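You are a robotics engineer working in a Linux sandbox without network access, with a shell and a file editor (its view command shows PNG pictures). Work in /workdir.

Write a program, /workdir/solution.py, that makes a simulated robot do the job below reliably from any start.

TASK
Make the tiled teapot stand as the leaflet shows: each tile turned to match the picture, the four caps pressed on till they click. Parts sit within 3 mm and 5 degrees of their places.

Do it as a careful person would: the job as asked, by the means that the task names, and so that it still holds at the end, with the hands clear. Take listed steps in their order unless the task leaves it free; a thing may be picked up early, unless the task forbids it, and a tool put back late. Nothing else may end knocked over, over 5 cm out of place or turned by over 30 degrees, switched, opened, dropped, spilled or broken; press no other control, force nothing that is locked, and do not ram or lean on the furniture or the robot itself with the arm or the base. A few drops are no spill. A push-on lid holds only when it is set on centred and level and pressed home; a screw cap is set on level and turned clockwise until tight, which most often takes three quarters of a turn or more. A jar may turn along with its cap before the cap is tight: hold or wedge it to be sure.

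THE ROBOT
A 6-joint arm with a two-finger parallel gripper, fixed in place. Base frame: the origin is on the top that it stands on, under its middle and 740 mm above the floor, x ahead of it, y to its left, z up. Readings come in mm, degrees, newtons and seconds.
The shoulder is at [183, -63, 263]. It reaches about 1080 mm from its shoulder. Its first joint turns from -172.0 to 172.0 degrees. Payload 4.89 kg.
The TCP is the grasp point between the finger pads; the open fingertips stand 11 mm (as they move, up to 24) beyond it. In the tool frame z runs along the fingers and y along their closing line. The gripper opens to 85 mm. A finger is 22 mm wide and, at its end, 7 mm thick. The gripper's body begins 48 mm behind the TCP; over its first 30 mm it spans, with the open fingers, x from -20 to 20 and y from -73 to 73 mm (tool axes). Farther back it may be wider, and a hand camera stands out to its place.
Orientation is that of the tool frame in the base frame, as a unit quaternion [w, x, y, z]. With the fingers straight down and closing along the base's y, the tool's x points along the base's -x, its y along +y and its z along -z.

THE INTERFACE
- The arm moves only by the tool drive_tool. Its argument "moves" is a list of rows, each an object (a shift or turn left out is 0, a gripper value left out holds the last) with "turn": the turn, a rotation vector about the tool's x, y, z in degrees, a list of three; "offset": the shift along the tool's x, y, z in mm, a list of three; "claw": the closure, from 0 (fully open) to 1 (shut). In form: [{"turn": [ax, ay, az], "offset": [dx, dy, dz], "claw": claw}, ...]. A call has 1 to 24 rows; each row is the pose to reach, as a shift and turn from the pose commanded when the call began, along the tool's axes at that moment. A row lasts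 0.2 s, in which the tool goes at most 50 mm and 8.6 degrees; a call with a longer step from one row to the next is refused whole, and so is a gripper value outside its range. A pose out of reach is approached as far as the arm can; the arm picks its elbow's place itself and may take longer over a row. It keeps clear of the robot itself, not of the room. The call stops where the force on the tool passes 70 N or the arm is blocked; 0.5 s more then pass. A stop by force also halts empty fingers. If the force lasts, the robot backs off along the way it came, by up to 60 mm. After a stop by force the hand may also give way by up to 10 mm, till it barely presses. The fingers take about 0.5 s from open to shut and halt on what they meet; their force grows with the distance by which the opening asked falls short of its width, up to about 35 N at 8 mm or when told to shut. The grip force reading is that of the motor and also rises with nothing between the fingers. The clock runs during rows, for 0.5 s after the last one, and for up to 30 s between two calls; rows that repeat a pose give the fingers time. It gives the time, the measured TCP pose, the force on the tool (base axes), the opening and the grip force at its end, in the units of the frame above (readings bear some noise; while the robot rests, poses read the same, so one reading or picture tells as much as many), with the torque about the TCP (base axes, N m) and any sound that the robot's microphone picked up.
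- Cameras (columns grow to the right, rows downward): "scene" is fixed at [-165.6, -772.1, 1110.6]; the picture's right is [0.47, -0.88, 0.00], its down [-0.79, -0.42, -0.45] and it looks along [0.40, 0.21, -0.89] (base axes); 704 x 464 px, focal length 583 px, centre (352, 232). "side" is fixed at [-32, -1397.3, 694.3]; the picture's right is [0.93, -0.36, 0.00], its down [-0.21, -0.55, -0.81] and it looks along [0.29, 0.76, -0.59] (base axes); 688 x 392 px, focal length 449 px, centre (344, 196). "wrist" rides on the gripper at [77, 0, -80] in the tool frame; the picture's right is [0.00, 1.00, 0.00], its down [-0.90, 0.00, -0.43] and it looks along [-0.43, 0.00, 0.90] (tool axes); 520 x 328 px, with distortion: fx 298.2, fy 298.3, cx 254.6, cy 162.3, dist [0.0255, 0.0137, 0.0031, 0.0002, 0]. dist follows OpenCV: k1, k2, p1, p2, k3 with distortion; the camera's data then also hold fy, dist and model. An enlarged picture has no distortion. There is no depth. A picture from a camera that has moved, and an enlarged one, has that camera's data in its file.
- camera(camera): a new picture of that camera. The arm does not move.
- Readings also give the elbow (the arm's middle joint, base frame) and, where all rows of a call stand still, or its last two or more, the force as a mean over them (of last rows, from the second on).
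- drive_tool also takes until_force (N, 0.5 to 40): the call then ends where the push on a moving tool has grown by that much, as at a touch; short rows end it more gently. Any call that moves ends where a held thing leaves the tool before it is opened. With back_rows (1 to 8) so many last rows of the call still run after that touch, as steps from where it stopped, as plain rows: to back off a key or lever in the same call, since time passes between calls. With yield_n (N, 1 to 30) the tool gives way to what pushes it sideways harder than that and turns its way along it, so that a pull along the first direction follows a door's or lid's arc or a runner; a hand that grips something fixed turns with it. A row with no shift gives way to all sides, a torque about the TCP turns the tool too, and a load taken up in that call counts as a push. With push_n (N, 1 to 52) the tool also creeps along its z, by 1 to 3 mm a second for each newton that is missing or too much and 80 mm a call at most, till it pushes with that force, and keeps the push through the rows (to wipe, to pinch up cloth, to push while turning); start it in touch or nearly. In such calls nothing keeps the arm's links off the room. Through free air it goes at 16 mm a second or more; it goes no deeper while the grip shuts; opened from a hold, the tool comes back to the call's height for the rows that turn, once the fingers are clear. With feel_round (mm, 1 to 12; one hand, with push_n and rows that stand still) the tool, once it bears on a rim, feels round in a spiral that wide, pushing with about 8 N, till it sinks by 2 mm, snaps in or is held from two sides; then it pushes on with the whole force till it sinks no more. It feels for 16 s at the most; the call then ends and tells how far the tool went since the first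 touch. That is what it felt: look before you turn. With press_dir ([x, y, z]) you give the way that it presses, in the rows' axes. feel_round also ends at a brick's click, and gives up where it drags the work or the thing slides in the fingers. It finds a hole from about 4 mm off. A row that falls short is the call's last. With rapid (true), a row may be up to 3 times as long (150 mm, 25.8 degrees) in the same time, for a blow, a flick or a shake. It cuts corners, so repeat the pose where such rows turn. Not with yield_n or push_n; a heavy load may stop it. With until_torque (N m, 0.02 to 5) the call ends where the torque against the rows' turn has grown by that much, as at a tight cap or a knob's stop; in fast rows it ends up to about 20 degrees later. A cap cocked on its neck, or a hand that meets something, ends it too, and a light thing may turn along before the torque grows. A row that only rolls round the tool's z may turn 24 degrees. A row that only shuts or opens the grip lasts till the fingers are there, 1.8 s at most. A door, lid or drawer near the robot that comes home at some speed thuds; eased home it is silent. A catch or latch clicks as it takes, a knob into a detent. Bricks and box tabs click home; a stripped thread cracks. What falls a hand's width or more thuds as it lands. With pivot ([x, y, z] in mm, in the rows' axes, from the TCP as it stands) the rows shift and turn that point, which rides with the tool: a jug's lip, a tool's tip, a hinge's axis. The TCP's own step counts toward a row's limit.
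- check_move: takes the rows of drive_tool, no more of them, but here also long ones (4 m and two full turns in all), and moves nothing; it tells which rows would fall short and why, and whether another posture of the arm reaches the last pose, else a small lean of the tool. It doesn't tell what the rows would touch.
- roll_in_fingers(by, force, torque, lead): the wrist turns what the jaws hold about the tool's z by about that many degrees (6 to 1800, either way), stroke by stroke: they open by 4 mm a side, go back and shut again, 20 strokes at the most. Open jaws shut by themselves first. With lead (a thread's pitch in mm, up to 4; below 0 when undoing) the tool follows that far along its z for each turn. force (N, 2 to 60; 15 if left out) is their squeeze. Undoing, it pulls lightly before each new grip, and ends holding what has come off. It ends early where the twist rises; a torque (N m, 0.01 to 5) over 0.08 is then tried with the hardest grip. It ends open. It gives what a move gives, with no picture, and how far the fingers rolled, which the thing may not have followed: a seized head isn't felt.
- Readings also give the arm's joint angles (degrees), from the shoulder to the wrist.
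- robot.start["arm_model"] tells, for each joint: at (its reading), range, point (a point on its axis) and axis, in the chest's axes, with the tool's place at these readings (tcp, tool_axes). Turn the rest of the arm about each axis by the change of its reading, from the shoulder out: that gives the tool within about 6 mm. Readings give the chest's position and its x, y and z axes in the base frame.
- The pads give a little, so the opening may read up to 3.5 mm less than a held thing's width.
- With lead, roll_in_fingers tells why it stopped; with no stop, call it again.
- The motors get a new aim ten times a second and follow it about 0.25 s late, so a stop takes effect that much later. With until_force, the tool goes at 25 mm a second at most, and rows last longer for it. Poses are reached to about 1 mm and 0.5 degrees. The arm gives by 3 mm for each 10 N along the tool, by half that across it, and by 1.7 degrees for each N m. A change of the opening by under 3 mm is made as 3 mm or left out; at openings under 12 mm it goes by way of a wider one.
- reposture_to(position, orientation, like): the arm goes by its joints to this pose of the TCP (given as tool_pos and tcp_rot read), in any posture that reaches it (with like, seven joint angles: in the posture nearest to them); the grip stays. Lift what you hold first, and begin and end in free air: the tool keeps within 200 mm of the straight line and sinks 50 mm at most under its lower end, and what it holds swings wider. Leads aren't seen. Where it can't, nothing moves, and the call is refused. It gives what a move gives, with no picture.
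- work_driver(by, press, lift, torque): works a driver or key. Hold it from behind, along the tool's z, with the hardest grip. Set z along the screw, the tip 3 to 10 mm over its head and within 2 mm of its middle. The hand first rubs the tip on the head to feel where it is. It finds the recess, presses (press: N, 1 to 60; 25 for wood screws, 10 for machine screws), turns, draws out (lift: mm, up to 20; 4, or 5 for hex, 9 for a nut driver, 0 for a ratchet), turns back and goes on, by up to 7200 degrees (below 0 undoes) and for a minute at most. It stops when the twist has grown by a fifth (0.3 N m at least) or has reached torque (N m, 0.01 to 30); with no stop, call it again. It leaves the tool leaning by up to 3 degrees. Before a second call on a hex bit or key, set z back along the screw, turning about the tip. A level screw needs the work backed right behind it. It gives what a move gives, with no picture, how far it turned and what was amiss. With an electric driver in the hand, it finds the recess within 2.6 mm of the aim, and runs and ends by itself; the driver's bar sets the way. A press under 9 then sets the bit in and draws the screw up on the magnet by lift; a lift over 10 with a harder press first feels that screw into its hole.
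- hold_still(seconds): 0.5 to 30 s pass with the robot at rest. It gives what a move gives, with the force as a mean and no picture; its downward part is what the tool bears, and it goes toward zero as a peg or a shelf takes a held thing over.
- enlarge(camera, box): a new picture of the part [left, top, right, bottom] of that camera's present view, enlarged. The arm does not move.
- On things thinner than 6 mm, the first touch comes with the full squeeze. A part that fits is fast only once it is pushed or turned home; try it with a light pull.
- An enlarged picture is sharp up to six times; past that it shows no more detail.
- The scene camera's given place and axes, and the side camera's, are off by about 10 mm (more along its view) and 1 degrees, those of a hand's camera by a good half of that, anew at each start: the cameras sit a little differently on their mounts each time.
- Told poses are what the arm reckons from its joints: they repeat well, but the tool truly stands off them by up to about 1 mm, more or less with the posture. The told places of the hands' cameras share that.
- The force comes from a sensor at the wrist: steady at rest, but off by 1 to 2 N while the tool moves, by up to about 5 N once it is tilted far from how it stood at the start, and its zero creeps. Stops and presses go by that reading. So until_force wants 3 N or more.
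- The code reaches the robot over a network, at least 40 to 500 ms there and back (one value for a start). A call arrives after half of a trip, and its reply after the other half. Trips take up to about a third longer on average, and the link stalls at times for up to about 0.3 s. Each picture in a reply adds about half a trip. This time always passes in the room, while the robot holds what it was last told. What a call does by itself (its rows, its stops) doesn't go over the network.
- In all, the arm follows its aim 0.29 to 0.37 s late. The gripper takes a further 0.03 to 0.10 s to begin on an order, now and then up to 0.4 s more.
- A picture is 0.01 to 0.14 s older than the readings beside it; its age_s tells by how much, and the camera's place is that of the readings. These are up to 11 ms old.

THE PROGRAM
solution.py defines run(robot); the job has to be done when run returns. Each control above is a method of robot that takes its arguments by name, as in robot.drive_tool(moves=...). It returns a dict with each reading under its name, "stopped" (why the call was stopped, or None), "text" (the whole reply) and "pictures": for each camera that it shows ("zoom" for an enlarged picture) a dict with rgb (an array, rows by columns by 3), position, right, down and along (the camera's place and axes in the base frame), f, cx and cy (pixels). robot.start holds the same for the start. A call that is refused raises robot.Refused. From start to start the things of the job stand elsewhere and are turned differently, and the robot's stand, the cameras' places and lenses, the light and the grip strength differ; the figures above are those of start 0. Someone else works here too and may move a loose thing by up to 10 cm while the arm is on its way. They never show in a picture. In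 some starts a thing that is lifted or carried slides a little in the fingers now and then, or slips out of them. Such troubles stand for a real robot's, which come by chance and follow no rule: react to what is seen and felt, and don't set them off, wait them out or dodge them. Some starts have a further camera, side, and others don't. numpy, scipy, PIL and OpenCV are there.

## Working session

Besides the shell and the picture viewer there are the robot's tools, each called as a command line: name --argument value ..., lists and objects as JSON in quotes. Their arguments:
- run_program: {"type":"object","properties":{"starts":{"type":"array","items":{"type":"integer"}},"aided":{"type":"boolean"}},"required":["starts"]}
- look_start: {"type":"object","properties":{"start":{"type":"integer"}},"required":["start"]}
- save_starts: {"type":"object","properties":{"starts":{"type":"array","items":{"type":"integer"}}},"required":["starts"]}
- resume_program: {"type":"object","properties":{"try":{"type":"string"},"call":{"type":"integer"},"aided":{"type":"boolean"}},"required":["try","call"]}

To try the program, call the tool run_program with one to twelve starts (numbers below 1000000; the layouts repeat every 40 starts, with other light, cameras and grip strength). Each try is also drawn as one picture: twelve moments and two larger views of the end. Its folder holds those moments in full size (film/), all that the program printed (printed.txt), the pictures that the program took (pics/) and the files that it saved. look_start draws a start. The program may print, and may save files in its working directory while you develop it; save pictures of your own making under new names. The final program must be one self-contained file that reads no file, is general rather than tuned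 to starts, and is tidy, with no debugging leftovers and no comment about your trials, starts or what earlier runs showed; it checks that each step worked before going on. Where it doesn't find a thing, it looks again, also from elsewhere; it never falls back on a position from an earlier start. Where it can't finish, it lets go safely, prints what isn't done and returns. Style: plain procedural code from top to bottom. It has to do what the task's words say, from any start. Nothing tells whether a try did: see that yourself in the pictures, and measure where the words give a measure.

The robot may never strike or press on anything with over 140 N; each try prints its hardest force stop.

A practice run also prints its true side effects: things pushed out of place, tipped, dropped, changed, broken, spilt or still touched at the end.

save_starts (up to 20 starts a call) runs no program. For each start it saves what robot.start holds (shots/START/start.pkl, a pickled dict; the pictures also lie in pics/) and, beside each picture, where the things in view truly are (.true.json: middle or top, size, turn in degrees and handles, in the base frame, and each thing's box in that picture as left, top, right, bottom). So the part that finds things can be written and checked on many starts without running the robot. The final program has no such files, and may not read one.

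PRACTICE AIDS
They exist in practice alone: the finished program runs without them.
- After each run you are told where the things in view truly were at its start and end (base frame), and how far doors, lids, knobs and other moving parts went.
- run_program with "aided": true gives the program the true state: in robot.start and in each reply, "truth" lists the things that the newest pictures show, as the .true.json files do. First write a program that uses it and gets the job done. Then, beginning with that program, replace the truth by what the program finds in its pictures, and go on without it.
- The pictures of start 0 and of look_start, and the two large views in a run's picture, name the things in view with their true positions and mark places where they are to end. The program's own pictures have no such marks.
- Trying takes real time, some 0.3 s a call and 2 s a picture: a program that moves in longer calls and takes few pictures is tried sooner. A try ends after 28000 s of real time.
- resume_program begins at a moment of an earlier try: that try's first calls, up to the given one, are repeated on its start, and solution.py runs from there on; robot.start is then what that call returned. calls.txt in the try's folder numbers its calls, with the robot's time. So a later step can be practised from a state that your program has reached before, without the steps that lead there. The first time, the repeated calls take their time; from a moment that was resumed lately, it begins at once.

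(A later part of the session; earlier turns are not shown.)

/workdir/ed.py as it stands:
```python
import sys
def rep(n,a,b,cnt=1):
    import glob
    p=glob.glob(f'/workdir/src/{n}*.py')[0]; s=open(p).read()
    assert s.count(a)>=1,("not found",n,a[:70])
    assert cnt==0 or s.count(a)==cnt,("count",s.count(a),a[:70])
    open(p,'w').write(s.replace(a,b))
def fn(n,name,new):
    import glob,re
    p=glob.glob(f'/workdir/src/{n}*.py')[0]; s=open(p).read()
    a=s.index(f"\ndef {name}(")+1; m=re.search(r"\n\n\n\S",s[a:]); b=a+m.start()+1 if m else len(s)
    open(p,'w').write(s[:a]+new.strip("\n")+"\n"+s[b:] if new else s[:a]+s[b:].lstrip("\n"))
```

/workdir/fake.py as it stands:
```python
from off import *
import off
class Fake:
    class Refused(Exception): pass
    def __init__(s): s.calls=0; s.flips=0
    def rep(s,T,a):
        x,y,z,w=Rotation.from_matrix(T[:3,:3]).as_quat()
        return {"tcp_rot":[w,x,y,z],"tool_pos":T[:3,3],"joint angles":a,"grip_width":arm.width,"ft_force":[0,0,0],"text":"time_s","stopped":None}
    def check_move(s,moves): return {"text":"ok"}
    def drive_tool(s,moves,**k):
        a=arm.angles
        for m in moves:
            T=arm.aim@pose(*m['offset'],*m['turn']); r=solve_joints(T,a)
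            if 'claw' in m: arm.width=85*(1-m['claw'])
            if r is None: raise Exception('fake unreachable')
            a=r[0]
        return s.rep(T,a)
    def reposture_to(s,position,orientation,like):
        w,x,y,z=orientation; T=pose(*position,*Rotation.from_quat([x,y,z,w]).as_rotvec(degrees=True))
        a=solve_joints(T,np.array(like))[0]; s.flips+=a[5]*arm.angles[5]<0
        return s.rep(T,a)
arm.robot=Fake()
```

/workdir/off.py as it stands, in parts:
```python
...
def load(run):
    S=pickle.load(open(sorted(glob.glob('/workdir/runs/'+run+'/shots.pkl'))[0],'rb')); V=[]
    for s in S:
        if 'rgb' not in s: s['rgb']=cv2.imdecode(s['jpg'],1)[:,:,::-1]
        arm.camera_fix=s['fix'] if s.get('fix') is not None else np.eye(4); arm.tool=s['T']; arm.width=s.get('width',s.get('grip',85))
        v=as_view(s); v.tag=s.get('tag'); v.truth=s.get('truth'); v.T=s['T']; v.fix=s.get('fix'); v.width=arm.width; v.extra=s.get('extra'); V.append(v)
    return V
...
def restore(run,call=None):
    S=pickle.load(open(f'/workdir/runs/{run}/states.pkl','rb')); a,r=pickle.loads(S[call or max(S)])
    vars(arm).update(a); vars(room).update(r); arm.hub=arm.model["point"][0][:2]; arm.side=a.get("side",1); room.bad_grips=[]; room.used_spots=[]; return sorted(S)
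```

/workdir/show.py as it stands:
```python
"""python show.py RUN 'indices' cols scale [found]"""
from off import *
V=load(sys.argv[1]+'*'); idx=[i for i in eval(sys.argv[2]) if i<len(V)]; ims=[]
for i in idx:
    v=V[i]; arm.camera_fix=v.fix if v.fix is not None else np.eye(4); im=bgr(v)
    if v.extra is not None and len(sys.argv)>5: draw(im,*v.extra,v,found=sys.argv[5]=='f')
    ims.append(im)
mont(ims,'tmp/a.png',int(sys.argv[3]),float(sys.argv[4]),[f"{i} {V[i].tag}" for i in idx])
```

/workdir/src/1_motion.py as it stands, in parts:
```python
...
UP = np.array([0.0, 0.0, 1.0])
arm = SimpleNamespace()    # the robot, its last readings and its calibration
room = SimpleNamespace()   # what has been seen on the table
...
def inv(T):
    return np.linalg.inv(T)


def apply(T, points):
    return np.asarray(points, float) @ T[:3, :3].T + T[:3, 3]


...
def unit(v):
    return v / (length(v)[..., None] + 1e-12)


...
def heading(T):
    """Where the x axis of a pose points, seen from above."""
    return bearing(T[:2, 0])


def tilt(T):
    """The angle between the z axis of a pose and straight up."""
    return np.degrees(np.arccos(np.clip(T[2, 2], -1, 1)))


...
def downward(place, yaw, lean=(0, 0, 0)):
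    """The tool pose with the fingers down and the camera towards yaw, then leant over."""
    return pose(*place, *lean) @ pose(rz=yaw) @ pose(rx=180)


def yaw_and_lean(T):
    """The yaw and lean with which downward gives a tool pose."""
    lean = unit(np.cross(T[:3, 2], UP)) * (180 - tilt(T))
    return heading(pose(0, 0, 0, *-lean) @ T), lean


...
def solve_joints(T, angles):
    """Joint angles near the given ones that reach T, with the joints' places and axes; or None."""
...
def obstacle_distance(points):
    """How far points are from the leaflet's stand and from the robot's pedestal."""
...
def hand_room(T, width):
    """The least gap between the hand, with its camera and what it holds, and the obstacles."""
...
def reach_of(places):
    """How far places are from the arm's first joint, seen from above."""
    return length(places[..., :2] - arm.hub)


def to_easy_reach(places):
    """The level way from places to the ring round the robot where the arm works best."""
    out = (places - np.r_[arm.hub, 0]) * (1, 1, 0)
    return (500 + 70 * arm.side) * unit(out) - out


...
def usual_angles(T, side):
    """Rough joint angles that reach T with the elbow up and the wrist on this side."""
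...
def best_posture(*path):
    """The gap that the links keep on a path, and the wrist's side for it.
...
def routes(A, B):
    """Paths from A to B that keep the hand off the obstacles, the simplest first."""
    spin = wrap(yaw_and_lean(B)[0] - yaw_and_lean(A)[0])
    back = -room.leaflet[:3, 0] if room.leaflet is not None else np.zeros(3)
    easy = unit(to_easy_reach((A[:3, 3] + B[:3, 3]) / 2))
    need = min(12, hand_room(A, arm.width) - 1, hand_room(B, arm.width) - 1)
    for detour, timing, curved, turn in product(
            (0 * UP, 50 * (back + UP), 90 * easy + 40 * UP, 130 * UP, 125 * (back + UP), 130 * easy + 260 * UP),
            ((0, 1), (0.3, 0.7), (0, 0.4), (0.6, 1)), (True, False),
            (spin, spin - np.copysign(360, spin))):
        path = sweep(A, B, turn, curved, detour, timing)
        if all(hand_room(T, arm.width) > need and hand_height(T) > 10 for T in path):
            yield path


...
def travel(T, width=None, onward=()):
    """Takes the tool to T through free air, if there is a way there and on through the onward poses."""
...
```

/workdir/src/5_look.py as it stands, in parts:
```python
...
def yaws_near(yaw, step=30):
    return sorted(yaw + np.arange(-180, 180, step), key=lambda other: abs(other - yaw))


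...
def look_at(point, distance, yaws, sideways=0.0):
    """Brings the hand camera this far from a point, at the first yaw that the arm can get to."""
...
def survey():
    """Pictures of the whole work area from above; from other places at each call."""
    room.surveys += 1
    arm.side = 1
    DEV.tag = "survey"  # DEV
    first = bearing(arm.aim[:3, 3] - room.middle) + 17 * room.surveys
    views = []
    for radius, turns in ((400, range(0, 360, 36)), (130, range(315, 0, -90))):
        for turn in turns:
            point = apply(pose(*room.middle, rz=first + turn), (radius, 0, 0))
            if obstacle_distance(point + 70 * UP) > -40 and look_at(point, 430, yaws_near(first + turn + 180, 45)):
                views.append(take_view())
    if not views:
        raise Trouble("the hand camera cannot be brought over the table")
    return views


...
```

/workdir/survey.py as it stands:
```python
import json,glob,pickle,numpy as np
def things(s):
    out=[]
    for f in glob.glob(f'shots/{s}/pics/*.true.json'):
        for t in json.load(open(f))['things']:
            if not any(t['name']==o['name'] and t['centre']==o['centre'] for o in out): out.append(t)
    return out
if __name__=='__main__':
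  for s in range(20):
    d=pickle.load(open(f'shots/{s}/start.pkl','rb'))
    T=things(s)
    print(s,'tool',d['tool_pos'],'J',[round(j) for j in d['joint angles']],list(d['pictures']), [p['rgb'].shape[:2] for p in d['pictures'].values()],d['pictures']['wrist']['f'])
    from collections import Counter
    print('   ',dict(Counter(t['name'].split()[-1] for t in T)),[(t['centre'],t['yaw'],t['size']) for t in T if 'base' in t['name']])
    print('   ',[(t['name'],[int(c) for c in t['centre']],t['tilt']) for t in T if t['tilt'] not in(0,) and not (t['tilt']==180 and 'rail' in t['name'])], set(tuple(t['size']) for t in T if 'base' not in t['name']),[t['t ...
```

run_program --starts '[6,7,13,12,14,18,19,1]' --aided true

```text
start 6: the program ran to its end; ended at 1554 s after 1001 calls; force stops 0; side effects: none; picture: runs/027_start6/film.png
truly, at the start (base frame, mm): slate base middle [291.0, -573.0, 18.0], turned -90.0 degrees; flower tile middle [265.0, -398.0, 14.0], turned 54.0 degrees; border tile middle [170.0, -174.0, 16.0], turned -2.0 degrees; corner tile middle [350.0, -260.0, 16.0], turned -92.0 degrees; border tile middle [315.0, -185.0, 16.0], turned -174.0 degrees; corner tile middle [170.0, -260.0, 16.0], turned 2.0 degrees; border tile middle [364.0, -325.0, 16.0], turned -93.0 degrees; corner tile middle [265.0, -314.0, 16.0], turned 54.0 degrees; border tile middle [406.0, -179.0, 14.0], turned 126.0 degrees; corner tile middle [170.0, -346.0, 16.0], turned -178.0 degrees; frame rail middle [213.0, -854.0, 16.0], turned -89.0 degrees; frame rail middle [265.0, -853.0, 16.0], turned -89.0 degrees; frame rail middle [322.0, -853.0, 16.0], turned -89.0 degrees; frame rail middle [374.0, -852.0, 16.0], turned -89.0 degrees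; corner cap middle [79.0, -748.0, 6.0], turned 149.0 degrees; corner cap middle [27.0, -810.0, 6.0], turned 101.0 degrees
truly, at the end (base frame, mm): slate base middle [291.0, -573.0, 18.0], turned -90.0 degrees; flower tile middle [291.0, -573.0, 21.0], turned 90.0 degrees; border tile middle [291.0, -525.0, 21.0], turned 180.0 degrees; corner tile middle [243.0, -524.0, 21.0], turned -90.0 degrees; border tile middle [291.0, -621.0, 21.0], turned 0.0 degrees; corner tile middle [243.0, -621.0, 21.0], turned 0.0 degrees; border tile middle [243.0, -573.0, 21.0], turned -90.0 degrees; corner tile middle [339.0, -524.0, 21.0], turned 180.0 degrees; border tile middle [339.0, -573.0, 21.0], turned 90.0 degrees; corner tile middle [339.0, -621.0, 21.0], turned 90.0 degrees; frame rail middle [292.0, -491.0, 21.0], turned 180.0 degrees; frame rail middle [290.0, -655.0, 21.0], turned 180.0 degrees; frame rail middle [373.0, -573.0, 21.0], turned -91.0 degrees; frame rail middle [209.0, -572.0, 21.0], turned 90.0 degrees; corner cap middle [372.0, -655.0, 35.0], turned 36.0 degrees; corner cap middle [374.0, -491.0, 35.0], turned 129.0 degrees
A step failed: the rail is no longer where it was seen.
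A step failed: the arm cannot bring the border tile to its place like this.
A step failed: the cap is not felt on its pin.
The stand is finished.

start 7: the program ran to its end; ended at 2463 s after 1648 calls; force stops 1, the hardest at 70 N; side effects: none; picture: runs/027_start7/film.png
truly, at the start (base frame, mm): slate base middle [409.0, 25.0, 18.0], turned -46.0 degrees; flower tile middle [242.0, 168.0, 16.0], turned -113.0 degrees; border tile middle [66.0, 245.0, 16.0], turned 43.0 degrees; corner tile middle [297.0, 351.0, 14.0], turned -166.0 degrees; border tile middle [128.0, 336.0, 16.0], turned 155.0 degrees; corner tile middle [127.0, 184.0, 16.0], turned 47.0 degrees; border tile middle [331.0, 189.0, 13.0], turned -113.0 degrees; corner tile middle [191.0, 248.0, 16.0], turned 133.0 degrees; border tile middle [216.0, 412.0, 16.0], turned 118.0 degrees; corner tile middle [188.0, 123.0, 16.0], turned -133.0 degrees; frame rail middle [563.0, -191.0, 16.0], turned -44.0 degrees; frame rail middle [600.0, -154.0, 16.0], turned -44.0 degrees; frame rail middle [640.0, -113.0, 16.0], turned -44.0 degrees; frame rail middle [676.0, -76.0, 16.0], turned -44.0 degrees; corner cap middle [409.0, -226.0, 6.0], turned -1.0 degrees; corner cap middle [613.0, -306.0, 15.0], turned 139.0 degrees
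truly, at the end (base frame, mm): slate base middle [353.0, -52.0, 18.0], turned -45.0 degrees; flower tile middle [353.0, -52.0, 21.0], turned 135.0 degrees; border tile middle [318.0, -17.0, 21.0], turned -135.0 degrees; corner tile middle [421.0, -52.0, 21.0], turned 135.0 degrees; border tile middle [387.0, -17.0, 21.0], turned 135.0 degrees; corner tile middle [285.0, -51.0, 21.0], turned -45.0 degrees; border tile middle [319.0, -85.0, 21.0], turned -45.0 degrees; corner tile middle [353.0, -120.0, 21.0], turned 45.0 degrees; border tile middle [387.0, -86.0, 21.0], turned 45.0 degrees; corner tile middle [352.0, 17.0, 21.0], turned -135.0 degrees; frame rail middle [294.0, 6.0, 21.0], turned -135.0 degrees; frame rail middle [411.0, -110.0, 21.0], turned -135.0 degrees; frame rail middle [294.0, -110.0, 21.0], turned -45.0 degrees; frame rail middle [411.0, 6.0, 21.0], turned -45.0 degrees; corner cap middle [469.0, -52.0, 35.0], turned -91.0 degrees; corner cap middle [237.0, -52.0, 35.0], turned -41.0 degrees
A step failed: the pictures of the base do not agree.
A step failed: the arm did not get there: stopped in row 7: the held thing left the tool; the commanded pose is now the measured one.
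A step failed: the arm did not get there: stopped in row 6: the held thing left the tool; the commanded pose is now the measured one.
A step failed: the arm stopped on its way: stopped in row 5: the held thing left the tool; the commanded pose is now the measured one.
A step failed: the border tile does not go into its place.
A step failed: the arm did not get there: stopped in row 7: the held thing left the tool; the commanded pose is now the measured one.
A step failed: the arm stopped on its way: stopped in row 6: the held thing left the tool; the commanded pose is now the measured one.
A step failed: the arm stopped on its way: stopped in row 7: the held thing left the tool; the commanded pose is now the measured one.
A step failed: the arm did not get there: stopped in row 11: the held thing left the tool; the commanded pose is now the measured one.
A step failed: no rail could be turned the right way up.
The stand is finished.

start 13: the program ran to its end; ended at 1151 s after 834 calls; force stops 0; side effects: none; picture: runs/027_start13/film.png
truly, at the start (base frame, mm): slate base middle [285.0, -522.0, 18.0], turned -95.0 degrees; flower tile middle [316.0, -327.0, 16.0], turned 78.0 degrees; border tile middle [220.0, -174.0, 16.0], turned -2.0 degrees; corner tile middle [377.0, -175.0, 16.0], turned 92.0 degrees; border tile middle [303.0, -226.0, 16.0], turned -1.0 degrees; corner tile middle [220.0, -260.0, 16.0], turned 2.0 degrees; border tile middle [454.0, -388.0, 14.0], turned -81.0 degrees; corner tile middle [408.0, -274.0, 16.0], turned -178.0 degrees; border tile middle [456.0, -169.0, 14.0], turned 37.0 degrees; corner tile middle [220.0, -346.0, 16.0], turned -178.0 degrees; frame rail middle [260.0, -840.0, 16.0],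 turned -90.0 degrees; frame rail middle [312.0, -840.0, 16.0], turned -90.0 degrees; frame rail middle [369.0, -840.0, 16.0], turned -90.0 degrees; frame rail middle [421.0, -840.0, 16.0], turned -90.0 degrees; corner cap middle [91.0, -740.0, 6.0], turned -134.0 degrees; corner cap middle [216.0, -959.0, 15.0], turned -64.0 degrees
truly, at the end (base frame, mm): 
The stand is finished.

start 12: the program ran to its end; ended at 1820 s after 1271 calls; force stops 0; side effects: none; picture: runs/027_start12/film.png
truly, at the start (base frame, mm): slate base middle [316.0, -491.0, 18.0], turned -102.0 degrees; flower tile middle [310.0, -296.0, 16.0], turned -87.0 degrees; border tile middle [220.0, -124.0, 16.0], turned -2.0 degrees; corner tile middle [423.0, -203.0, 16.0], turned 129.0 degrees; border tile middle [310.0, -124.0, 16.0], turned -86.0 degrees; corner tile middle [225.0, -198.0, 16.0], turned 90.0 degrees; border tile middle [400.0, -296.0, 16.0], turned 177.0 degrees; corner tile middle [310.0, -210.0, 16.0], turned 88.0 degrees; border tile middle [405.0, -90.0, 16.0], turned -167.0 degrees; corner tile middle [220.0, -296.0, 16.0], turned -178.0 degrees; frame rail middle [263.0, -771.0, 16.0], turned -90.0 degrees; frame rail middle [315.0, -772.0, 16.0], turned -90.0 degrees; frame rail middle [372.0, -772.0, 16.0], turned -90.0 degrees; frame rail middle [424.0, -772.0, 16.0], turned -90.0 degrees; corner cap middle [46.0, -665.0, 6.0], turned -89.0 degrees; corner cap middle [175.0, -825.0, 15.0], turned -146.0 degrees
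truly, at the end (base frame, mm): 
A step failed: the arm stopped on its way: stopped in row 7: the held thing left the tool; the commanded pose is now the measured one.
A step failed: the arm stopped on its way: stopped in row 9: the held thing left the tool; the commanded pose is now the measured one.
A step failed: no rail could be turned the right way up.
A step failed: the arm stopped on its way: stopped in row 7: the held thing left the tool; the commanded pose is now the measured one.
A step failed: the arm did not get there: stopped in row 11: the held thing left the tool; the commanded pose is now the measured one.
The stand is finished.

start 14: the program ran to its end; ended at 1766 s after 989 calls; force stops 0; side effects: none; picture: runs/027_start14/film.png
truly, at the start (base frame, mm): slate base middle [322.0, -557.0, 18.0], turned -62.0 degrees; flower tile middle [349.0, -325.0, 16.0], turned -83.0 degrees; border tile middle [220.0, -174.0, 16.0], turned -2.0 degrees; corner tile middle [400.0, -260.0, 16.0], turned -92.0 degrees; border tile middle [305.0, -148.0, 16.0], turned -57.0 degrees; corner tile middle [220.0, -260.0, 16.0], turned 2.0 degrees; border tile middle [425.0, -333.0, 16.0], turned -61.0 degrees; corner tile middle [310.0, -260.0, 16.0], turned 88.0 degrees; border tile middle [460.0, -158.0, 13.0], turned 13.0 degrees; corner tile middle [220.0, -346.0, 16.0], turned -178.0 degrees; frame rail middle [260.0, -840.0, 16.0], turned -90.0 degrees; frame rail middle [312.0, -840.0, 16.0], turned -90.0 degrees; frame rail middle [369.0, -840.0, 16.0], turned -90.0 degrees; frame rail middle [421.0, -840.0, 16.0], turned -90.0 degrees; corner cap middle [239.0, -723.0, 15.0], turned 167.0 degrees; corner cap middle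 [150.0, -849.0, 6.0], turned -154.0 degrees
truly, at the end (base frame, mm): slate base middle [322.0, -557.0, 18.0], turned -62.0 degrees; flower tile middle [322.0, -557.0, 21.0], turned -62.0 degrees; border tile middle [344.0, -600.0, 21.0], turned 28.0 degrees; corner tile middle [387.0, -578.0, 21.0], turned 118.0 degrees; border tile middle [364.0, -535.0, 21.0], turned 118.0 degrees; corner tile middle [302.0, -623.0, 21.0], turned 28.0 degrees; border tile middle [299.0, -515.0, 21.0], turned -152.0 degrees; corner tile middle [341.0, -492.0, 21.0], turned -152.0 degrees; border tile middle [279.0, -580.0, 21.0], turned -62.0 degrees; corner tile middle [257.0, -537.0, 21.0], turned -62.0 degrees; frame rail middle [283.0, -484.0, 21.0], turned -152.0 degrees; frame rail middle [361.0, -629.0, 21.0], turned -152.0 degrees; frame rail middle [250.0, -596.0, 21.0], turned -62.0 degrees; frame rail middle [394.0, -518.0, 21.0], turned 118.0 degrees; corner cap middle [433.0, -590.0, 35.0], turned 77.0 degrees; corner cap middle [211.0, -523.0, 35.0], turned 1.0 degrees
A step failed: the base is not to be seen.
A step failed: the base is not to be seen.
A step failed: the base is not to be seen.
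A step failed: the arm did not get there: stopped in row 11: the held thing left the tool; the commanded pose is now the measured one.
The stand is finished.

start 18: the program ran to its end; ended at 1354 s after 918 calls; force stops 0; side effects: none; picture: runs/027_start18/film.png
truly, at the start (base frame, mm): slate base middle [345.0, -550.0, 18.0], turned -92.0 degrees; flower tile middle [347.0, -372.0, 16.0], turned 15.0 degrees; border tile middle [222.0, -188.0, 16.0], turned 0.0 degrees; corner tile middle [457.0, -256.0, 15.0], turned 179.0 degrees; border tile middle [309.0, -136.0, 14.0], turned -102.0 degrees; corner tile middle [224.0, -274.0, 16.0], turned 4.0 degrees; border tile middle [438.0, -342.0, 16.0], turned -56.0 degrees; corner tile middle [361.0, -293.0, 16.0], turned -3.0 degrees; border tile middle [382.0, -145.0, 16.0], turned 88.0 degrees; corner tile middle [227.0, -360.0, 16.0], turned -176.0 degrees; frame rail middle [286.0, -850.0, 16.0], turned -91.0 degrees; frame rail middle [334.0, -869.0, 16.0], turned -93.0 degrees; frame rail middle [395.0, -851.0, 16.0], turned -91.0 degrees; frame rail middle [447.0, -852.0, 16.0], turned -91.0 degrees; corner cap middle [253.0, -765.0, 15.0], turned 90.0 degrees; corner cap middle [117.0, -807.0, 6.0], turned 179.0 degrees
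truly, at the end (base frame, mm): slate base middle [345.0, -550.0, 18.0], turned -92.0 degrees; flower tile middle [345.0, -551.0, 21.0], turned -2.0 degrees; border tile middle [344.0, -599.0, 21.0], turned -2.0 degrees; corner tile middle [299.0, -501.0, 21.0], turned -92.0 degrees; border tile middle [297.0, -549.0, 21.0], turned -92.0 degrees; corner tile middle [392.0, -601.0, 21.0], turned 88.0 degrees; border tile middle [347.0, -502.0, 21.0], turned 178.0 degrees; corner tile middle [395.0, -504.0, 21.0], turned 178.0 degrees; border tile middle [394.0, -552.0, 21.0], turned 88.0 degrees; corner tile middle [296.0, -598.0, 21.0], turned -2.0 degrees; frame rail middle [342.0, -633.0, 21.0], turned 178.0 degrees; frame rail middle [347.0, -468.0, 21.0], turned 178.0 degrees; frame rail middle [262.0, -547.0, 21.0], turned -92.0 degrees; frame rail middle [427.0, -553.0, 21.0], turned -92.0 degrees; corner cap middle [424.0, -635.0, 35.0], turned -1.0 degrees; corner cap middle [429.0, -471.0, 35.0], turned 178.0 degrees
A step failed: the arm did not get there: stopped in row 11: the held thing left the tool; the commanded pose is now the measured one.
The stand is finished.

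start 19: the program ran to its end; ended at 1104 s after 795 calls; force stops 0; side effects: none; picture: runs/027_start19/film.png
truly, at the start (base frame, mm): slate base middle [342.0, -571.0, 18.0], turned -103.0 degrees; flower tile middle [310.0, -346.0, 16.0], turned -87.0 degrees; border tile middle [220.0, -174.0, 16.0], turned -2.0 degrees; corner tile middle [456.0, -248.0, 14.0], turned -99.0 degrees; border tile middle [313.0, -161.0, 16.0], turned 96.0 degrees; corner tile middle [220.0, -260.0, 16.0], turned 2.0 degrees; border tile middle [403.0, -362.0, 16.0], turned -80.0 degrees; corner tile middle [349.0, -267.0, 16.0], turned 148.0 degrees; border tile middle [417.0, -138.0, 16.0], turned -102.0 degrees; corner tile middle [220.0, -346.0, 16.0], turned -178.0 degrees; frame rail middle [277.0, -878.0, 16.0], turned -89.0 degrees; frame rail middle [312.0, -840.0, 16.0], turned -90.0 degrees; frame rail middle [369.0, -840.0, 16.0], turned -90.0 degrees; frame rail middle [421.0, -840.0, 16.0], turned -90.0 degrees; corner cap middle [115.0, -778.0, 6.0], turned -98.0 degrees; corner cap middle [178.0, -966.0, 15.0], turned -89.0 degrees
truly, at the end (base frame, mm): slate base middle [342.0, -571.0, 18.0], turned -103.0 degrees; flower tile middle [342.0, -572.0, 21.0], turned -103.0 degrees; border tile middle [295.0, -560.0, 21.0], turned -103.0 degrees; corner tile middle [378.0, -629.0, 21.0], turned 77.0 degrees; border tile middle [331.0, -619.0, 21.0], turned -13.0 degrees; corner tile middle [400.0, -534.0, 21.0], turned 167.0 degrees; border tile middle [353.0, -524.0, 21.0], turned 167.0 degrees; corner tile middle [284.0, -607.0, 21.0], turned -13.0 degrees; border tile middle [389.0, -582.0, 21.0], turned 77.0 degrees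; corner tile middle [306.0, -513.0, 21.0], turned -103.0 degrees; frame rail middle [324.0, -651.0, 21.0], turned 167.0 degrees; frame rail middle [361.0, -491.0, 21.0], turned 167.0 degrees; frame rail middle [422.0, -589.0, 21.0], turned -103.0 degrees; frame rail middle [262.0, -553.0, 21.0], turned -103.0 degrees; corner cap middle [441.0, -510.0, 35.0], turned -170.0 degrees; corner cap middle [404.0, -670.0, 35.0], turned -177.0 degrees
The stand is finished.

start 1: the program ran to its end; ended at 1185 s after 844 calls; force stops 0; side effects: none; picture: runs/027_start1/film.png
truly, at the start (base frame, mm): slate base middle [347.0, -564.0, 18.0], turned -105.0 degrees; flower tile middle [296.0, -376.0, 16.0], turned 95.0 degrees; border tile middle [220.0, -174.0, 16.0], turned -2.0 degrees; corner tile middle [461.0, -243.0, 13.0], turned 117.0 degrees; border tile middle [313.0, -222.0, 16.0], turned -107.0 degrees; corner tile middle [220.0, -260.0, 16.0], turned 2.0 degrees; border tile middle [395.0, -377.0, 16.0], turned -11.0 degrees; corner tile middle [299.0, -290.0, 16.0], turned 4.0 degrees; border tile middle [421.0, -125.0, 15.0], turned -121.0 degrees; corner tile middle [220.0, -346.0, 16.0], turned -178.0 degrees; frame rail middle [273.0, -858.0, 16.0], turned -85.0 degrees; frame rail middle [341.0, -807.0, 16.0], turned 98.0 degrees; frame rail middle [382.0, -850.0, 16.0], turned -85.0 degrees; frame rail middle [434.0, -846.0, 16.0], turned -85.0 degrees; corner cap middle [185.0, -768.0, 15.0], turned -153.0 degrees; corner cap middle [191.0, -908.0, 15.0], turned 123.0 degrees
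truly, at the end (base frame, mm): slate base middle [347.0, -564.0, 18.0], turned -105.0 degrees; flower tile middle [348.0, -564.0, 21.0], turned 75.0 degrees; border tile middle [394.0, -577.0, 21.0], turned 75.0 degrees; corner tile middle [407.0, -530.0, 21.0], turned 165.0 degrees; border tile middle [335.0, -611.0, 21.0], turned -15.0 degrees; corner tile middle [314.0, -505.0, 21.0], turned -105.0 degrees; border tile middle [360.0, -518.0, 21.0], turned 165.0 degrees; corner tile middle [382.0, -623.0, 21.0], turned 75.0 degrees; border tile middle [301.0, -551.0, 21.0], turned -105.0 degrees; corner tile middle [289.0, -598.0, 21.0], turned -15.0 degrees; frame rail middle [326.0, -643.0, 21.0], turned 165.0 degrees; frame rail middle [369.0, -485.0, 21.0], turned -15.0 degrees; frame rail middle [427.0, -585.0, 21.0], turned -105.0 degrees; frame rail middle [268.0, -543.0, 21.0], turned -105.0 degrees; corner cap middle [406.0, -664.0, 35.0], turned 117.0 degrees; corner cap middle [247.0, -622.0, 35.0], turned 48.0 degrees
The stand is finished.
```

```bash
cd /workdir; cp -r src tmp/src_027; grep -e ===== -e TROUBLE -e gripped -e 'set down' -e 'limit at' runs/027_start7/log.txt | tr -s ' ' | sed 's/force.*//; s/the commanded.*//; s/the arm //' | cut -c1-100 | tr '\n' ';' | fold -w 4000
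```

```text
[ 109| 25] TROUBLE the pictures of the base do not agree;[ 242| 50] ===== rail [ 0. -82.] call 183;[ 335| 58] gripped 18.0 of 18.0 ;[ 398| 67] ===== rail [ 0. 82.] call 260;[ 421| 71] gripped 18.0 of 18.0 ;[ 423| 71] TROUBLE did not get there: stopped in row 7: the held thing left the tool; ;[ 424| 71] ===== rail [ 0. 82.] call 277;[ 443| 75] gripped 18.0 of 18.0 ;[ 486| 80] ===== flower tile [0. 0.] call 319;[ 500| 84] gripped 48.0 of 47.44 ;[ 519| 87] ===== border tile [ 0. 48.] call 347;[ 536| 91] gripped 48.0 of 47.44 ;[ 563| 93] TROUBLE did not get there: stopped in row 6: the held thing left the tool; ;[ 565| 93] ===== border tile [ 0. 48.] call 374;[ 579| 97] gripped 48.0 of 47.44 ;[ 586| 98] TROUBLE stopped on its way: stopped in row 5: the held thing left the tool; ;[ 588| 98] ===== border tile [ 0. 48.] call 396;[ 628|106] gripped 48.0 of 47.44 ;[ 645|109] ===== border tile [ -0. -48.] call 439;[ 694|117] gripped 48.0 of 47.44 ;[ 787|132] TROUBLE the border tile does not go into its place;[ 800|134] set down 0.23 [ 409.11 -450.98 7.21] 1.06;[ 802|134] ===== border tile [ -0. -48.] call 549;[ 815|138] gripped 48.0 of 47.44 ;[ 836|141] ===== border tile [48. 0.] call 579;[ 853|145] gripped 48.0 of 47.44 ;[ 855|145] TROUBLE did not get there: stopped in row 7: the held thing left the tool; ;[ 857|145] ===== border tile [48. 0.] call 595;[ 882|149] gripped 48.0 of 47.44 ;[ 887|149] TROUBLE stopped on its way: stopped in row 6: the held thing left the tool; ;[ 889|149] ===== border tile [48. 0.] call 616;[ 921|156] gripped 48.0 of 47.44 ;[ 964|163] ===== border tile [-48. 0.] call 669;[1018|171] gripped 48.0 of 47.44 ;[1024|171] TROUBLE stopped on its way: stopped in row 7: the held thing left the tool; ;[1026|171] ===== border tile [-48. 0.] call 705;[1040|175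] gripped 48.0 of 47.44 ;[1068|178] ===== corner tile [48. 48.] call 737;[1096|182] gripped 48.8 of 47.44 ;[1112|184] set down 1.04 [ 318.49 -342.52 7.64] 0.43;[1130|188] gripped 48.0 of 47.44 ;[1160|192] ===== corner tile [-48. 48.] call 814;[1189|196] gripped 48.0 of 47.44 ;[1192|196] TROUBLE did not get there: stopped in row 11: the held thing left the tool; ;[1193|196] ===== corner tile [-48. 48.] call 840;[1210|200] gripped 48.0 of 47.44 ;[1226|202] set down -0.25 [ 318.71 -342.99 6.28] 0.15;[1244|206] gripped 48.0 of 47.44 ;[1275|210] ===== corner tile [-48. -48.] call 907;[1302|214] gripped 48.0 of 47.44 ;[1333|218] ===== corner tile [ 48. -48.] call 945;[1378|226] gripped 48.0 of 47.44 ;[1429|234] ===== rail [-82. 0.] call 1010;[1529|249] gripped 18.0 of 18.0 ;[1609|254] ===== rail [82. 0.] call 1117;[1651|261] gripped 18.0 of 18.0 ;[1667|264] set down -0.44 [676.09 -76.89 15.78] 179.53;[1704|268] gripped 18.0 of 18.0 ;[1720|271] set down -0.05 [676.14 -76.56 16.18] 179.41;[1756|275] gripped 18.0 of 18.0 ;[1772|278] set down -0.34 [675.95 -76.75 15.93] 179.42;[1808|282] gripped 18.0 of 18.0 ;[1824|285] set down -0.01 [676.1 -77.14 15.86] 179.5;[1860|289] gripped 18.0 of 18.0 ;[1876|292] set down -0.3 [675.99 -77.4 16.04] 179.61;[1913|296] gripped 18.0 of 18.0 ;[1928|299] set down -0.43 [676.04 -77.63 15.8 ] 179.35;[1931|299] TROUBLE no rail could be turned the right way up;[1931|299] ===== rail [82. 0.] call 1323;[1991|307] gripped 18.0 of 18.0 ;[2071|316] ===== cap [82. 82.] call 1402;[2114|321] gripped 16.0 of 15.9 ;[2139|324] ===== cap [-82. 82.] call 1443;[2175|329] gripped 16.0 of 15.9 ;[2190|332] set down 0.08 [ 319.23 -342.66 6.15] 0.57;[2234|337] gripped 15.6 of 15.9 ;[2266|340] ===== cap [-82. -82.] call 1531;[2325|349] gripped 16.0 of 15.9 ;[2349|352] !!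 the tool went since the first touch: [0.4, 0.0, -3.3] | stopped in row 6: the ;[2362|352] ===== cap [ 82. -82.] call 1586;[2398|357] gripped 16.0 of 15.9 ;[2425|360] ===== None None call 1623;
```

```bash
cd /workdir && ./lg 027_start14 0 480 200 | head; ./lg 027_start7 0 330 200 | head -12; python show.py 027_start14 '[10,11,12,13]' 4 0.75
```

```text
[ 43| 8] base [] None
[ 43| 8] TROUBLE the base is not to be seen
[ 100| 12] base [] None
[ 100| 12] TROUBLE the base is not to be seen
[ 154| 16] base [] None
[ 154| 16] TROUBLE the base is not to be seen
[ 255| 22] base [(0.99, 0.74)] [ 318.89 -564.38 0. 0. 0. 28.15]
[ 255| 22] leaflet [(0.75, 0.2), (0.62, 0.52)] [ 516.67 -641.55 6. 0. 0. 1.75]
[ 304| 34] calibrated [ 322.09 -557.4 0. 0. 0. 28.11] 0.86 [ 0.53 -5.32 -6.16 -0.03 -0.23 0.16] 12
[ 304| 34] calibrated [ 321.97 -557.2 0. 0. 0. 28.12] 0.91 [ 0.49 -5.28 -6.16 -0.03 -0.23 0.16] 4
[ 65| 13] base [(0.86, 0.29)] [414.65 21.08 0. 0. 0. 45.85]
[ 65| 13] leaflet [(0.68, 0.38)] [542.51 180.29 6. 0. 0. 45.84]
[ 109| 25] calibrated [409.16 14.15 0. 0. 0. 44.33] 0.21 [-13.47 -1.49 5.65 -0.44 0.21 -0.38] 12
[ 109| 25] TROUBLE the pictures of the base do not agree
[ 183| 38] base [(0.85, 0.4)] [362.7 -56.67 0. 0. 0. 44.7 ]
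[ 242| 50] calibrated [352.12 -52.21 0. 0. 0. 44.81] 0.79 [-5.55 5.28 8.76 -0.37 0.12 -0.26] 12
[ 242| 50] calibrated [352.4 -52.15 0. 0. 0. 44.75] 0.79 [-5.61 5.11 8.76 -0.37 0.12 -0.26] 4
[ 242| 50] ===== rail [ 0. -82.] call 183
[ 274| 50] SWUNG -1 [ 435.88 -136.81 150. ] [-39.7 24.9 0. 105.8 -49.2 -89.8 -90.1]
[ 299| 55] examine rail [ 600.19 -154.37 14. ] 1.0 [(0.98, 0), (0.96, 52), (0.74, 57), (0.69, 118)]
[ 308| 56] SWUNG 1 [ 435.88 -136.81 150. ] [-39.7 2.6 0. 136.4 139. 89.9 -90.1]
[ 310| 57] -> [ 599.23 -154.31 16.38] yaw 135.47 tilt 0.31 q 1.0 | truth off [-0.8 -0.3 0.4] yaw -44.0 tilt 0
```

View /workdir/tmp/a.png

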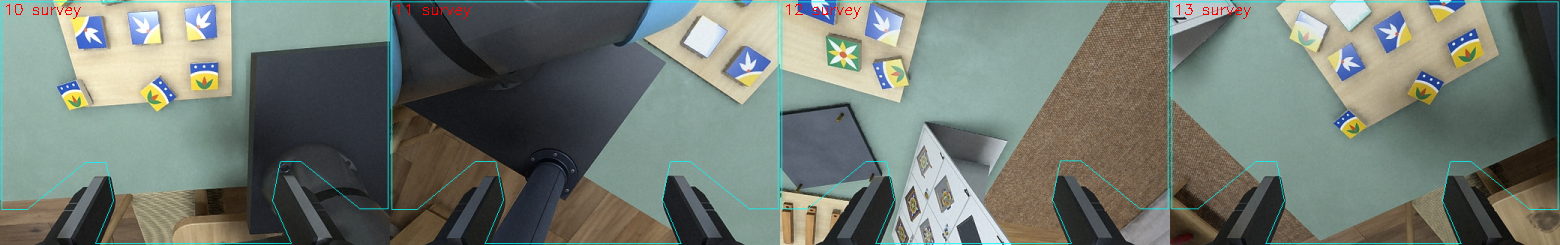

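```bash
cd /workdir && head -40 runs/027_start14/log.txt | tr -s ' ' | cut -c1-170 | uniq -w 40 | head -20; python - <<'E'
from off import *
S=pickle.load(open('runs/027_start14/shots.pkl','rb'))
for s in S[:22]: print(s['T'][:3,3].round(), round(180-tilt(s['T'])), end='; ')
print()
import survey
for s in range(20):
    st=pickle.load(open(f'shots/{s}/start.pkl','rb')); p=st['pictures']['scene']; e,a=np.array(p['position']),np.array(p['along'])
    b=[t['centre'] for t in survey.things(s) if 'base' in t['name']][0]
    print(s,(e-a*e[2]/a[2]-b)[:2].round(),np.round(st['tool_pos']),np.round(st['joint angles']))
E
```

```text
[ 43| 8] base [] None
[ 43| 8] TROUBLE the base is not to be seen
[ 100| 12] base [] None
[ 100| 12] TROUBLE the base is not to be seen
[ 154| 16] base [] None
[ 154| 16] TROUBLE the base is not to be seen
[ 255| 22] base [(0.99, 0.74)] [ 318.89 -564.38 0. 0. 0. 28.15]
[ 255| 22] leaflet [(0.75, 0.2), (0.62, 0.52)] [ 516.67 -641.55 6. 0. 0. 1.75]
[ 304| 34] calibrated [ 322.09 -557.4 0. 0. 0. 28.11] 0.86 [ 0.53 -5.32 -6.16 -0.03 -0.23 0.16] 12
[ 304| 34] calibrated [ 321.97 -557.2 0. 0. 0. 28.12] 0.91 [ 0.49 -5.28 -6.16 -0.03 -0.23 0.16] 4
[ 304| 34] ===== rail [ 0. -82.] call 111
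[ 318| 35] base check [-0.08 -0.01 -0. ] 0.98
[ 332| 38] examine rail [ 312.97 -838.84 14. ] 0.98 [(0.95, 6), (0.93, 52), (0.86, 58), (0.62, 104)]
[ 337| 40] lies [(1, 0.95, 537), (35, 0.7, 402), (179, 0.66, 382), (90, 0.71, 360), (36, 0.63, 356), (90, 0.46, 250)]
[ 337| 40] -> [ 311.33 -840.99 17.34] yaw 90.4 tilt 0.92 q 0.95 | truth off [-0.7 -1. 1.3] yaw -90.0 tilt 0
[ 337| 40] plan cost 201.33 yaw 90.4 lean 0.0 stance [0. 0. 0.] True room 169.22
[ 342| 41] pregrasp [ 0.97 -0.82 0.03 0.04 0.41 -0.48] 0.81
[ 347| 41] gripped 18.0 of 18.0 force [-0.1 0.2 1.3] [ 0.02 0.42 -1.05 -0. 0.16 -0.01]
[ 350| 42] held [ 0.02 -1.01 -0.05] [0.4 0.01 0.03] at [-9.16 0.01 20.11] q 0.92 w 18.0 | truth off [0.6 0.4 1. ] yaw -90.0 tilt 0
[ 354| 43] base check [0.35 0.17 0.16] 0.87
[  68. -781.  330.] 0; [ 258. -814.  330.] 0; [ 433. -729.  331.] 0; [ 524. -558.  330.] 0; [ 497. -366.  330.] 0; [ 363. -226.  330.] 0; [ 171. -192.  330.] 0; [  24. -217.  330.] 0; [ 540. -291.  330.] 10; [ 417. -264.  331.] 0; [ 238. -190.  330.] 0; [  59. -173.  330.] 10; [ 508. -241.  330.] 10; [ 380. -236.  330.] 0; [ 129. -169.  330.] 0; [  42. -206.  330.] 0; [ 481. -265.  330.] 30; [ 440. -284.  330.] 0; [ 268. -194.  330.] 0; [  75. -221.  330.] 0; [ 307. -371.  330.] 30; [ 189. -539.  331.] 0; 
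0 [-13.  73.] [-176. -756.  372.] [-117.   43.    0.   41.   84.   90. -117.]
1 [-58.  70.] [  40. -470.  296.] [-109.   -2.    0.  114.  112.   90. -109.]
2 [-96.  41.] [ 338. -464.  357.] [-73.   6.   0.  97. 103.  90. -73.]
3 [38. -2.] [ 423. -427.  337.] [-64.   9.   0.  96. 105.  90. -64.]
4 [-2.  8.] [ 333. -352.  313.] [-70.  -6.   0. 116. 110.  90. -70.]
5 [-90. -77.] [ 518. -116.  305.] [-31.  -2.   0. 113. 111.  90. -31.]
6 [27. 85.] [ 549. -234.  330.] [-40.   7.   0. 100. 107.  90. -40.]
7 [22. 48.] [637.  20. 333.] [-12.  11.   0.  94. 106.  90. -11.]
8 [  9. -46.] [ 391. -282.  311.] [-58.  -8.   0. 117. 110.  90. -58.]
9 [19. 24.] [  90. -430.  350.] [-104.  -10.    0.  113.  103.   90. -104.]
10 [-44.  35.] [ 127. -588.  342.] [-97.  13.   0.  91. 104.  90. -96.]
11 [ 6. 13.] [327. 349. 295.] [ 35.  -6.   0. 118. 112.  90.  35.]
12 [-62.  49.] [ 236. -400.  358.] [-84.  -9.   0. 111. 102.  90. -84.]
13 [ 5. 23.] [ 394. -180.  352.] [-49. -18.   0. 118. 101.  90. -49.]
14 [-107.   54.] [ 119. -454.  289.] [-100.   -3.    0.  116.  114.   90. -100.]
15 [-20.  32.] [ 542. -253.  392.] [-42.   5.   0.  92.  98.  90. -42.]
16 [-93.  20.] [ 367. -448.  359.] [-70.   6.   0.  97. 102.  90. -70.]
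17 [ 6. 97.] [344. 339. 374.] [ 32.  -9.   0. 109. 100.  90.  32.]
18 [-8. 45.] [ 125. -512.  328.] [-98.   3.   0. 104. 107.  90. -98.]
19 [-19.  40.] [ -15. -516.  396.] [-113.    2.    0.   95.   97.   90. -113.]
```

```bash
cd /workdir && python - <<'E'
from ed import *
rep(1, '''    for detour, timing, curved, turn in product(
            (0 * UP, 50 * (back + UP), 90 * easy + 40 * UP, 130 * UP, 125 * (back + UP), 130 * easy + 260 * UP),
            ((0, 1), (0.3, 0.7), (0, 0.4), (0.6, 1)), (True, False),
            (spin, spin - np.copysign(360, spin))):
''', '''    detours = [(0, 0, 0), 50 * (back + UP), 90 * easy + 40 * UP, 130 * UP, 125 * (back + UP),
               130 * easy + 260 * UP, (140, 0, 30)]
    for detour, timing, curved, turn in product(detours, ((0, 1), (0.3, 0.7), (0, 0.4), (0.6, 1)), (True, False),
                                                (spin, spin - np.copysign(360, spin))):
''')
rep(5, '''            if obstacle_distance(point + 70 * UP) > -40 and look_at(point, 430, yaws_near(first + turn + 180, 45)):
''', '''            point += max(0, 270 - reach_of(point)) * unit(to_easy_reach(point))
            if look_at(point, 430, yaws_near(first + turn + 180, 45)):
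''')
E
cat > t7.py <<'E'
from fake import *
from multiprocessing import Pool
off.log=lambda *a:None
RUN={'A':('026_start6',206),'B':('025_start3',263),'C':('026_start7',244)}
def one(seed):
    rng=np.random.default_rng(seed); fam='ABC'[seed%3]
    restore(*RUN[fam]); arm.robot=Fake(); arm.width=85.; arm.held=None; arm.reply={}; arm.side=1
    while 1:
        p=room.middle+np.r_[rng.uniform(-480,480,2),rng.choice([60,135,330])]
        if apply(inv(room.leaflet),p)[0]>0 and p[2]<300: continue
        T=downward(p,rng.uniform(-180,180),rng.choice([0,10,20,30])*np.cross(UP,unit(to_easy_reach(p))))
        g=best_posture(T)[0]
        if hand_room(T,85)>10 and 8<g and min(g,hand_room(T,85))<25: break
    arm.aim=arm.tool=T; arm.angles=a=solve_joints(T,usual_angles(T,1))[0]; t=time.time()
    yaw=heading(room.base)+180
    try: ok=travel(downward(room.middle+100*UP,yaw+40)) or travel(downward(room.middle+100*UP,yaw-40))
    except Exception as e: ok=False
    return ok,fam,p.round(),round(yaw_and_lean(T)[0]),round(180-tilt(T)),round(g),round(hand_room(T,85)),a.round(),round(time.time()-t)
with Pool(2) as P:
    R=P.map(one,range(600))
for r in R:
    if not r[0]: print(*r)
print(sum(r[0] for r in R),len(R))
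E
time python t7.py
```

```text
False C [-49. 220. 330.] 1 0 16 105 [ 83. -42.   0. 133.  91.  90. -98.] 2
False B [ 105. -196.  330.] 116 0 36 20 [-119.  -53.    0.  135.   82.   90.  -54.] 6
False A [ -11. -134.  330.] 156 10 34 12 [-162.  -54.    0.  134.   72.   97. -138.] 2
False B [  80. -223.  330.] -26 0 9 87 [-122.  -47.    0.  134.   87.   90.   84.] 3
False C [ -6. 142. 135.] -130 20 10 27 [ 81. -28.   0. 157. 112. 101.  33.] 1
False C [  5. 132. 135.] 107 30 14 12 [ 82. -20.   0. 154. 108. 105. 159.] 2
False C [-25. 103. 135.] -178 30 24 17 [ 98. -22.   0. 155. 107. 105.  99.] 2
False A [ -54. -169.  330.] -127 0 16 72 [-165.  -52.    0.  135.   83.   90.  142.] 2
False A [  65. -217.  330.] -67 0 15 85 [-127.  -49.    0.  135.   86.   90.  120.] 2
False B [ -13. -134.  330.] 142 10 32 14 [-162.  -54.    0.  134.   73.   97. -123.] 3
False A [  82. -136.  330.] -37 20 11 26 [-118.  -47.    0.  132.   69.  102.  100.] 3
False C [-30. 213. 330.] -167 10 17 93 [ 84. -36.   0. 130.  84.  95.  71.] 2
False B [ -26. -132.  330.] -37 10 20 18 [-165.  -53.    0.  134.   74.   97.   52.] 3
False A [ -27. -146.  330.] -175 10 11 44 [-160.  -50.    0.  133.   76.   96. -164.] 2
False A [  10. -166.  330.] -149 0 17 42 [-157.  -60.    0.  136.   75.   90.  172.] 2
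False A [  17. -124.  330.] -158 20 15 16 [-148.  -49.    0.  133.   68.  102. -168.] 2
False C [  1. 108. 330.] 118 30 22 42 [ 86. -41.   0. 131.  64. 106. 151.] 1
False C [-66.  62. 330.] 76 20 19 12 [ 117.  -46.    0.  132.   69.  102. -138.] 1
582 600
real	0m53.287s
user	1m36.517s
sys	0m0.124s
```

```bash
cd /workdir && ./lg 027_start7 690 800 170 | sed 's/| truth.*//' | grep -v -e held -e placed; ./lg 027_start7 1609 1725 150 | sed 's/| truth.*//' | grep -v placed;  ./lg 027_start7 1931 2000 150 | sed 's/| truth.*//' | grep -v placed; ./lg 027_start7 2325 2362 300 | sed 's/| truth.*//'
```

```text
[ 694|117] gripped 48.0 of 47.44 force [-0.1 0.3 1.6] [-0.05 0.16 -0.49 -0.11 -0.03 0.06]
[ 702|118] base check [-1.53 1.53 1.19] 0.59
[ 726|123] lined up 0 [-0.22 -0.15 -0.22 0.05]
[ 728|123] lowered [-0.3 -0.2 13.36 0.05 0.11 0.17] F [-0.4 0.3 4. ] [0.1, 0.05, -0.01]
[ 733|124] lined up 0 [-0.05 -0.12 -0.05 -0.09]
[ 734|124] lowered [-0. 0.3 12.84 -0.09 0.21 0.02] F [-1.1 -0.1 1.6] [0.06, -0.13, -0.02]
[ 739|125] lined up 0 [ 0.54 -0.27 0.54 -0.25]
[ 740|125] lowered [ 0.31 0.11 13.27 -0.21 0.14 0.02] F [-0.5 0.2 -0.4] [-0.03, -0.06, 0.0]
[ 769|130] lined up 0 [ 0.04 -0.07 0.04 -0. ]
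[ 770|130] lowered [ 0.12 0.22 12.91 -0.13 0.14 0.06] F [ 0.1 -0.1 0.5] [-0.06, -0.03, 0.0]
[ 775|131] lined up 0 [ 0.54 0.12 0.53 -0.06]
[ 776|131] lowered [ 0.24 0.45 13.62 -0.24 0.13 -0.16] F [-0.5 0.2 1.7] [0.06, -0.05, -0.01]
[ 784|132] lined up 2 [ 0.44 -0.02 0.44 0.05]
[ 785|132] lowered [-0.03 0.31 13.22 0.1 -0.1 0.06] F [-0.5 0.6 0.4] [0.0, -0.06, 0.01]
[ 787|132] TROUBLE the border tile does not go into its place
[ 794|134] free spot [ 408.7 -450.67 0. ] 0.1 0.09 0.12
[ 800|134] set down 0.23 [ 409.11 -450.98 7.21] 1.06
[1609|254] ===== rail [82. 0.] call 1117
[1611|255] base check [-0.88 -0.1 0.07] 0.76
[1629|257] SWUNG 1 [ 435.88 -136.81 150. ] [-39.5 2.6 0. 136.3 138.9 90. 90. ]
[1632|258] examine rail [679.96 -78.16 14. ] 0.99 [(0.98, 6)]
[1635|260] -> [675.95 -75.57 16.34] yaw 135.48 tilt 179.82 q 0.97 
[1635|260] plan cost 253.68 yaw -44.52 lean 0.0 stance [0. 0. 0.] True room 103.22
[1647|261] pregrasp [-0.55 -0.39 0.43 -0.01 0.12 -0.18] 0.88
[1651|261] gripped 18.0 of 18.0 force [-1.7 1.4 1. ] [-0.17 -0.12 0.34 0.02 -0.26 -0.01]
[1654|262] held [-0.01 0.63 0.04] [ 0.11 -0.11 0.01] at [-24.96 -0.11 25.31] q 0.8 w 18.0 
[1660|264] free spot [474.7 85.33 0. ] 0.1 -0.24 0.1
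[1667|264] set down -0.44 [676.09 -76.89 15.78] 179.53
[1679|264] SWUNG -1 [ 435.88 -136.81 150. ] [-39.6 25. 0. 105.7 -49.2 -90.1 90.1]
[1682|265] examine rail [676.09 -76.89 8. ] 1.5 [(0.98, 2)]
[1690|266] SWUNG 1 [ 435.88 -136.81 150. ] [-39.8 2.6 0. 136.3 138.8 89.8 -90.3]
[1693|267] -> [675.53 -76.71 16.15] yaw 135.46 tilt 179.82 q 0.96 
[1693|267] plan cost 261.81 yaw -44.54 lean 0.0 stance [0. 0. 0.] True room 104.23
[1699|268] pregrasp [-0.17 0.3 0.09 -0.01 0.21 -0.1 ] 0.86
[1704|268] gripped 18.0 of 18.0 force [-1.8 0.7 1.6] [ 0.26 0.46 0.05 0.3 0.13 -0.02]
[1707|269] held [-0.01 0.86 0.13] [ 0.38 -0.14 0.02] at [-25.29 -0.14 25.11] q 0.78 w 18.0 
[1713|271] free spot [474.7 85.33 0. ] 0.1 -0.26 0.1
[1720|271] set down -0.05 [676.14 -76.56 16.18] 179.41
[1931|299] TROUBLE no rail could be turned the right way up
[1931|299] ===== rail [82. 0.] call 1323
[1941|299] SWUNG -1 [ 435.88 -136.81 150. ] [-39.5 25. 0. 105.7 -49.2 -90.1 90.3]
[1945|300] base check [0.22 0.13 0.09] 0.91
[1967|303] SWUNG 1 [ 435.88 -136.81 150. ] [-39.5 2.6 0. 136.3 138.8 90.1 89.9]
[1970|304] examine rail [676.04 -77.63 8. ] 1.5 [(0.98, 2)]
[1972|306] -> [675.73 -77.05 16.58] yaw 135.25 tilt 179.85 q 0.97 
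[1972|306] plan cost 253.58 yaw 135.25 lean 0.0 stance [0. 0. 0.] True room 76.64
[1982|306] SWUNG -1 [ 435.88 -136.81 150. ] [-39.4 24.9 0. 105.8 -49.2 -90.1 -90. ]
[1986|307] pregrasp [ 0.06 -0.68 0.41 0.01 -0.03 0.08] 0.72
[1991|307] gripped 18.0 of 18.0 force [-1.8 1.3 1.2] [ 0.32 -0.11 -0.01 -0.04 -0.11 0.03]
[1993|308] held [-0.02 0.21 -0.21] [-0.03 -0.15 -0.02] at [-25.65 -0.15 25.56] q 0.81 w 18.0 
[1999|309] base check [0.22 0.55 0.22] 0.35
[2325|349] gripped 16.0 of 15.9 force [-1.8 0.3 1. ] [-0.11 -0.43 0.26 0.06 -0.1 0.16]
[2328|350] held [ 0. -0.06 0. ] [ 0.31 -0.25 -0.08] at [ 0.45 -0.25 19.86] q 1.0 w 16.0 
[2332|351] base check [ 0.06 -0.48 0.08] 0.97
[2335|352] held [-0. -0.04 0. ] [ 0.05 -0.01 -0.07] at [ 0.5 -0.26 19.79] q 1.0 w 16.0 
[2336|352] lined up 0 [ 0. 0.1 -0.08 0.12]
[2338|352] lowered [-0.23 0.08 7.81 -0.02 0.01 0.21] F [-2.6 0.5 0.5] [-0.07, -0.37, -0.01]
[2349|352] !! the tool went since the first touch: [0.4, 0.0, -3.3] | stopped in row 6: the force on the tool passed its limit at 70 N (the readings are from after the stop); the commanded pose is now the measured one
[2349|352] felt round [ 0.65 0.12 -1.6 -0.13 -0.02 -0.92] F [-1.4 -0.1 1.5] [-0.04, -0.24, -0.01]
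[2358|352] cap top 42.18 [-2.1 0.5 1.7]
[2360|352] !! heard: snap
[2360|352] pressed 30 40.78 [-5.4 5.6 29.6]
[2362|352] ===== cap [ 82. -82.] call 1586
```

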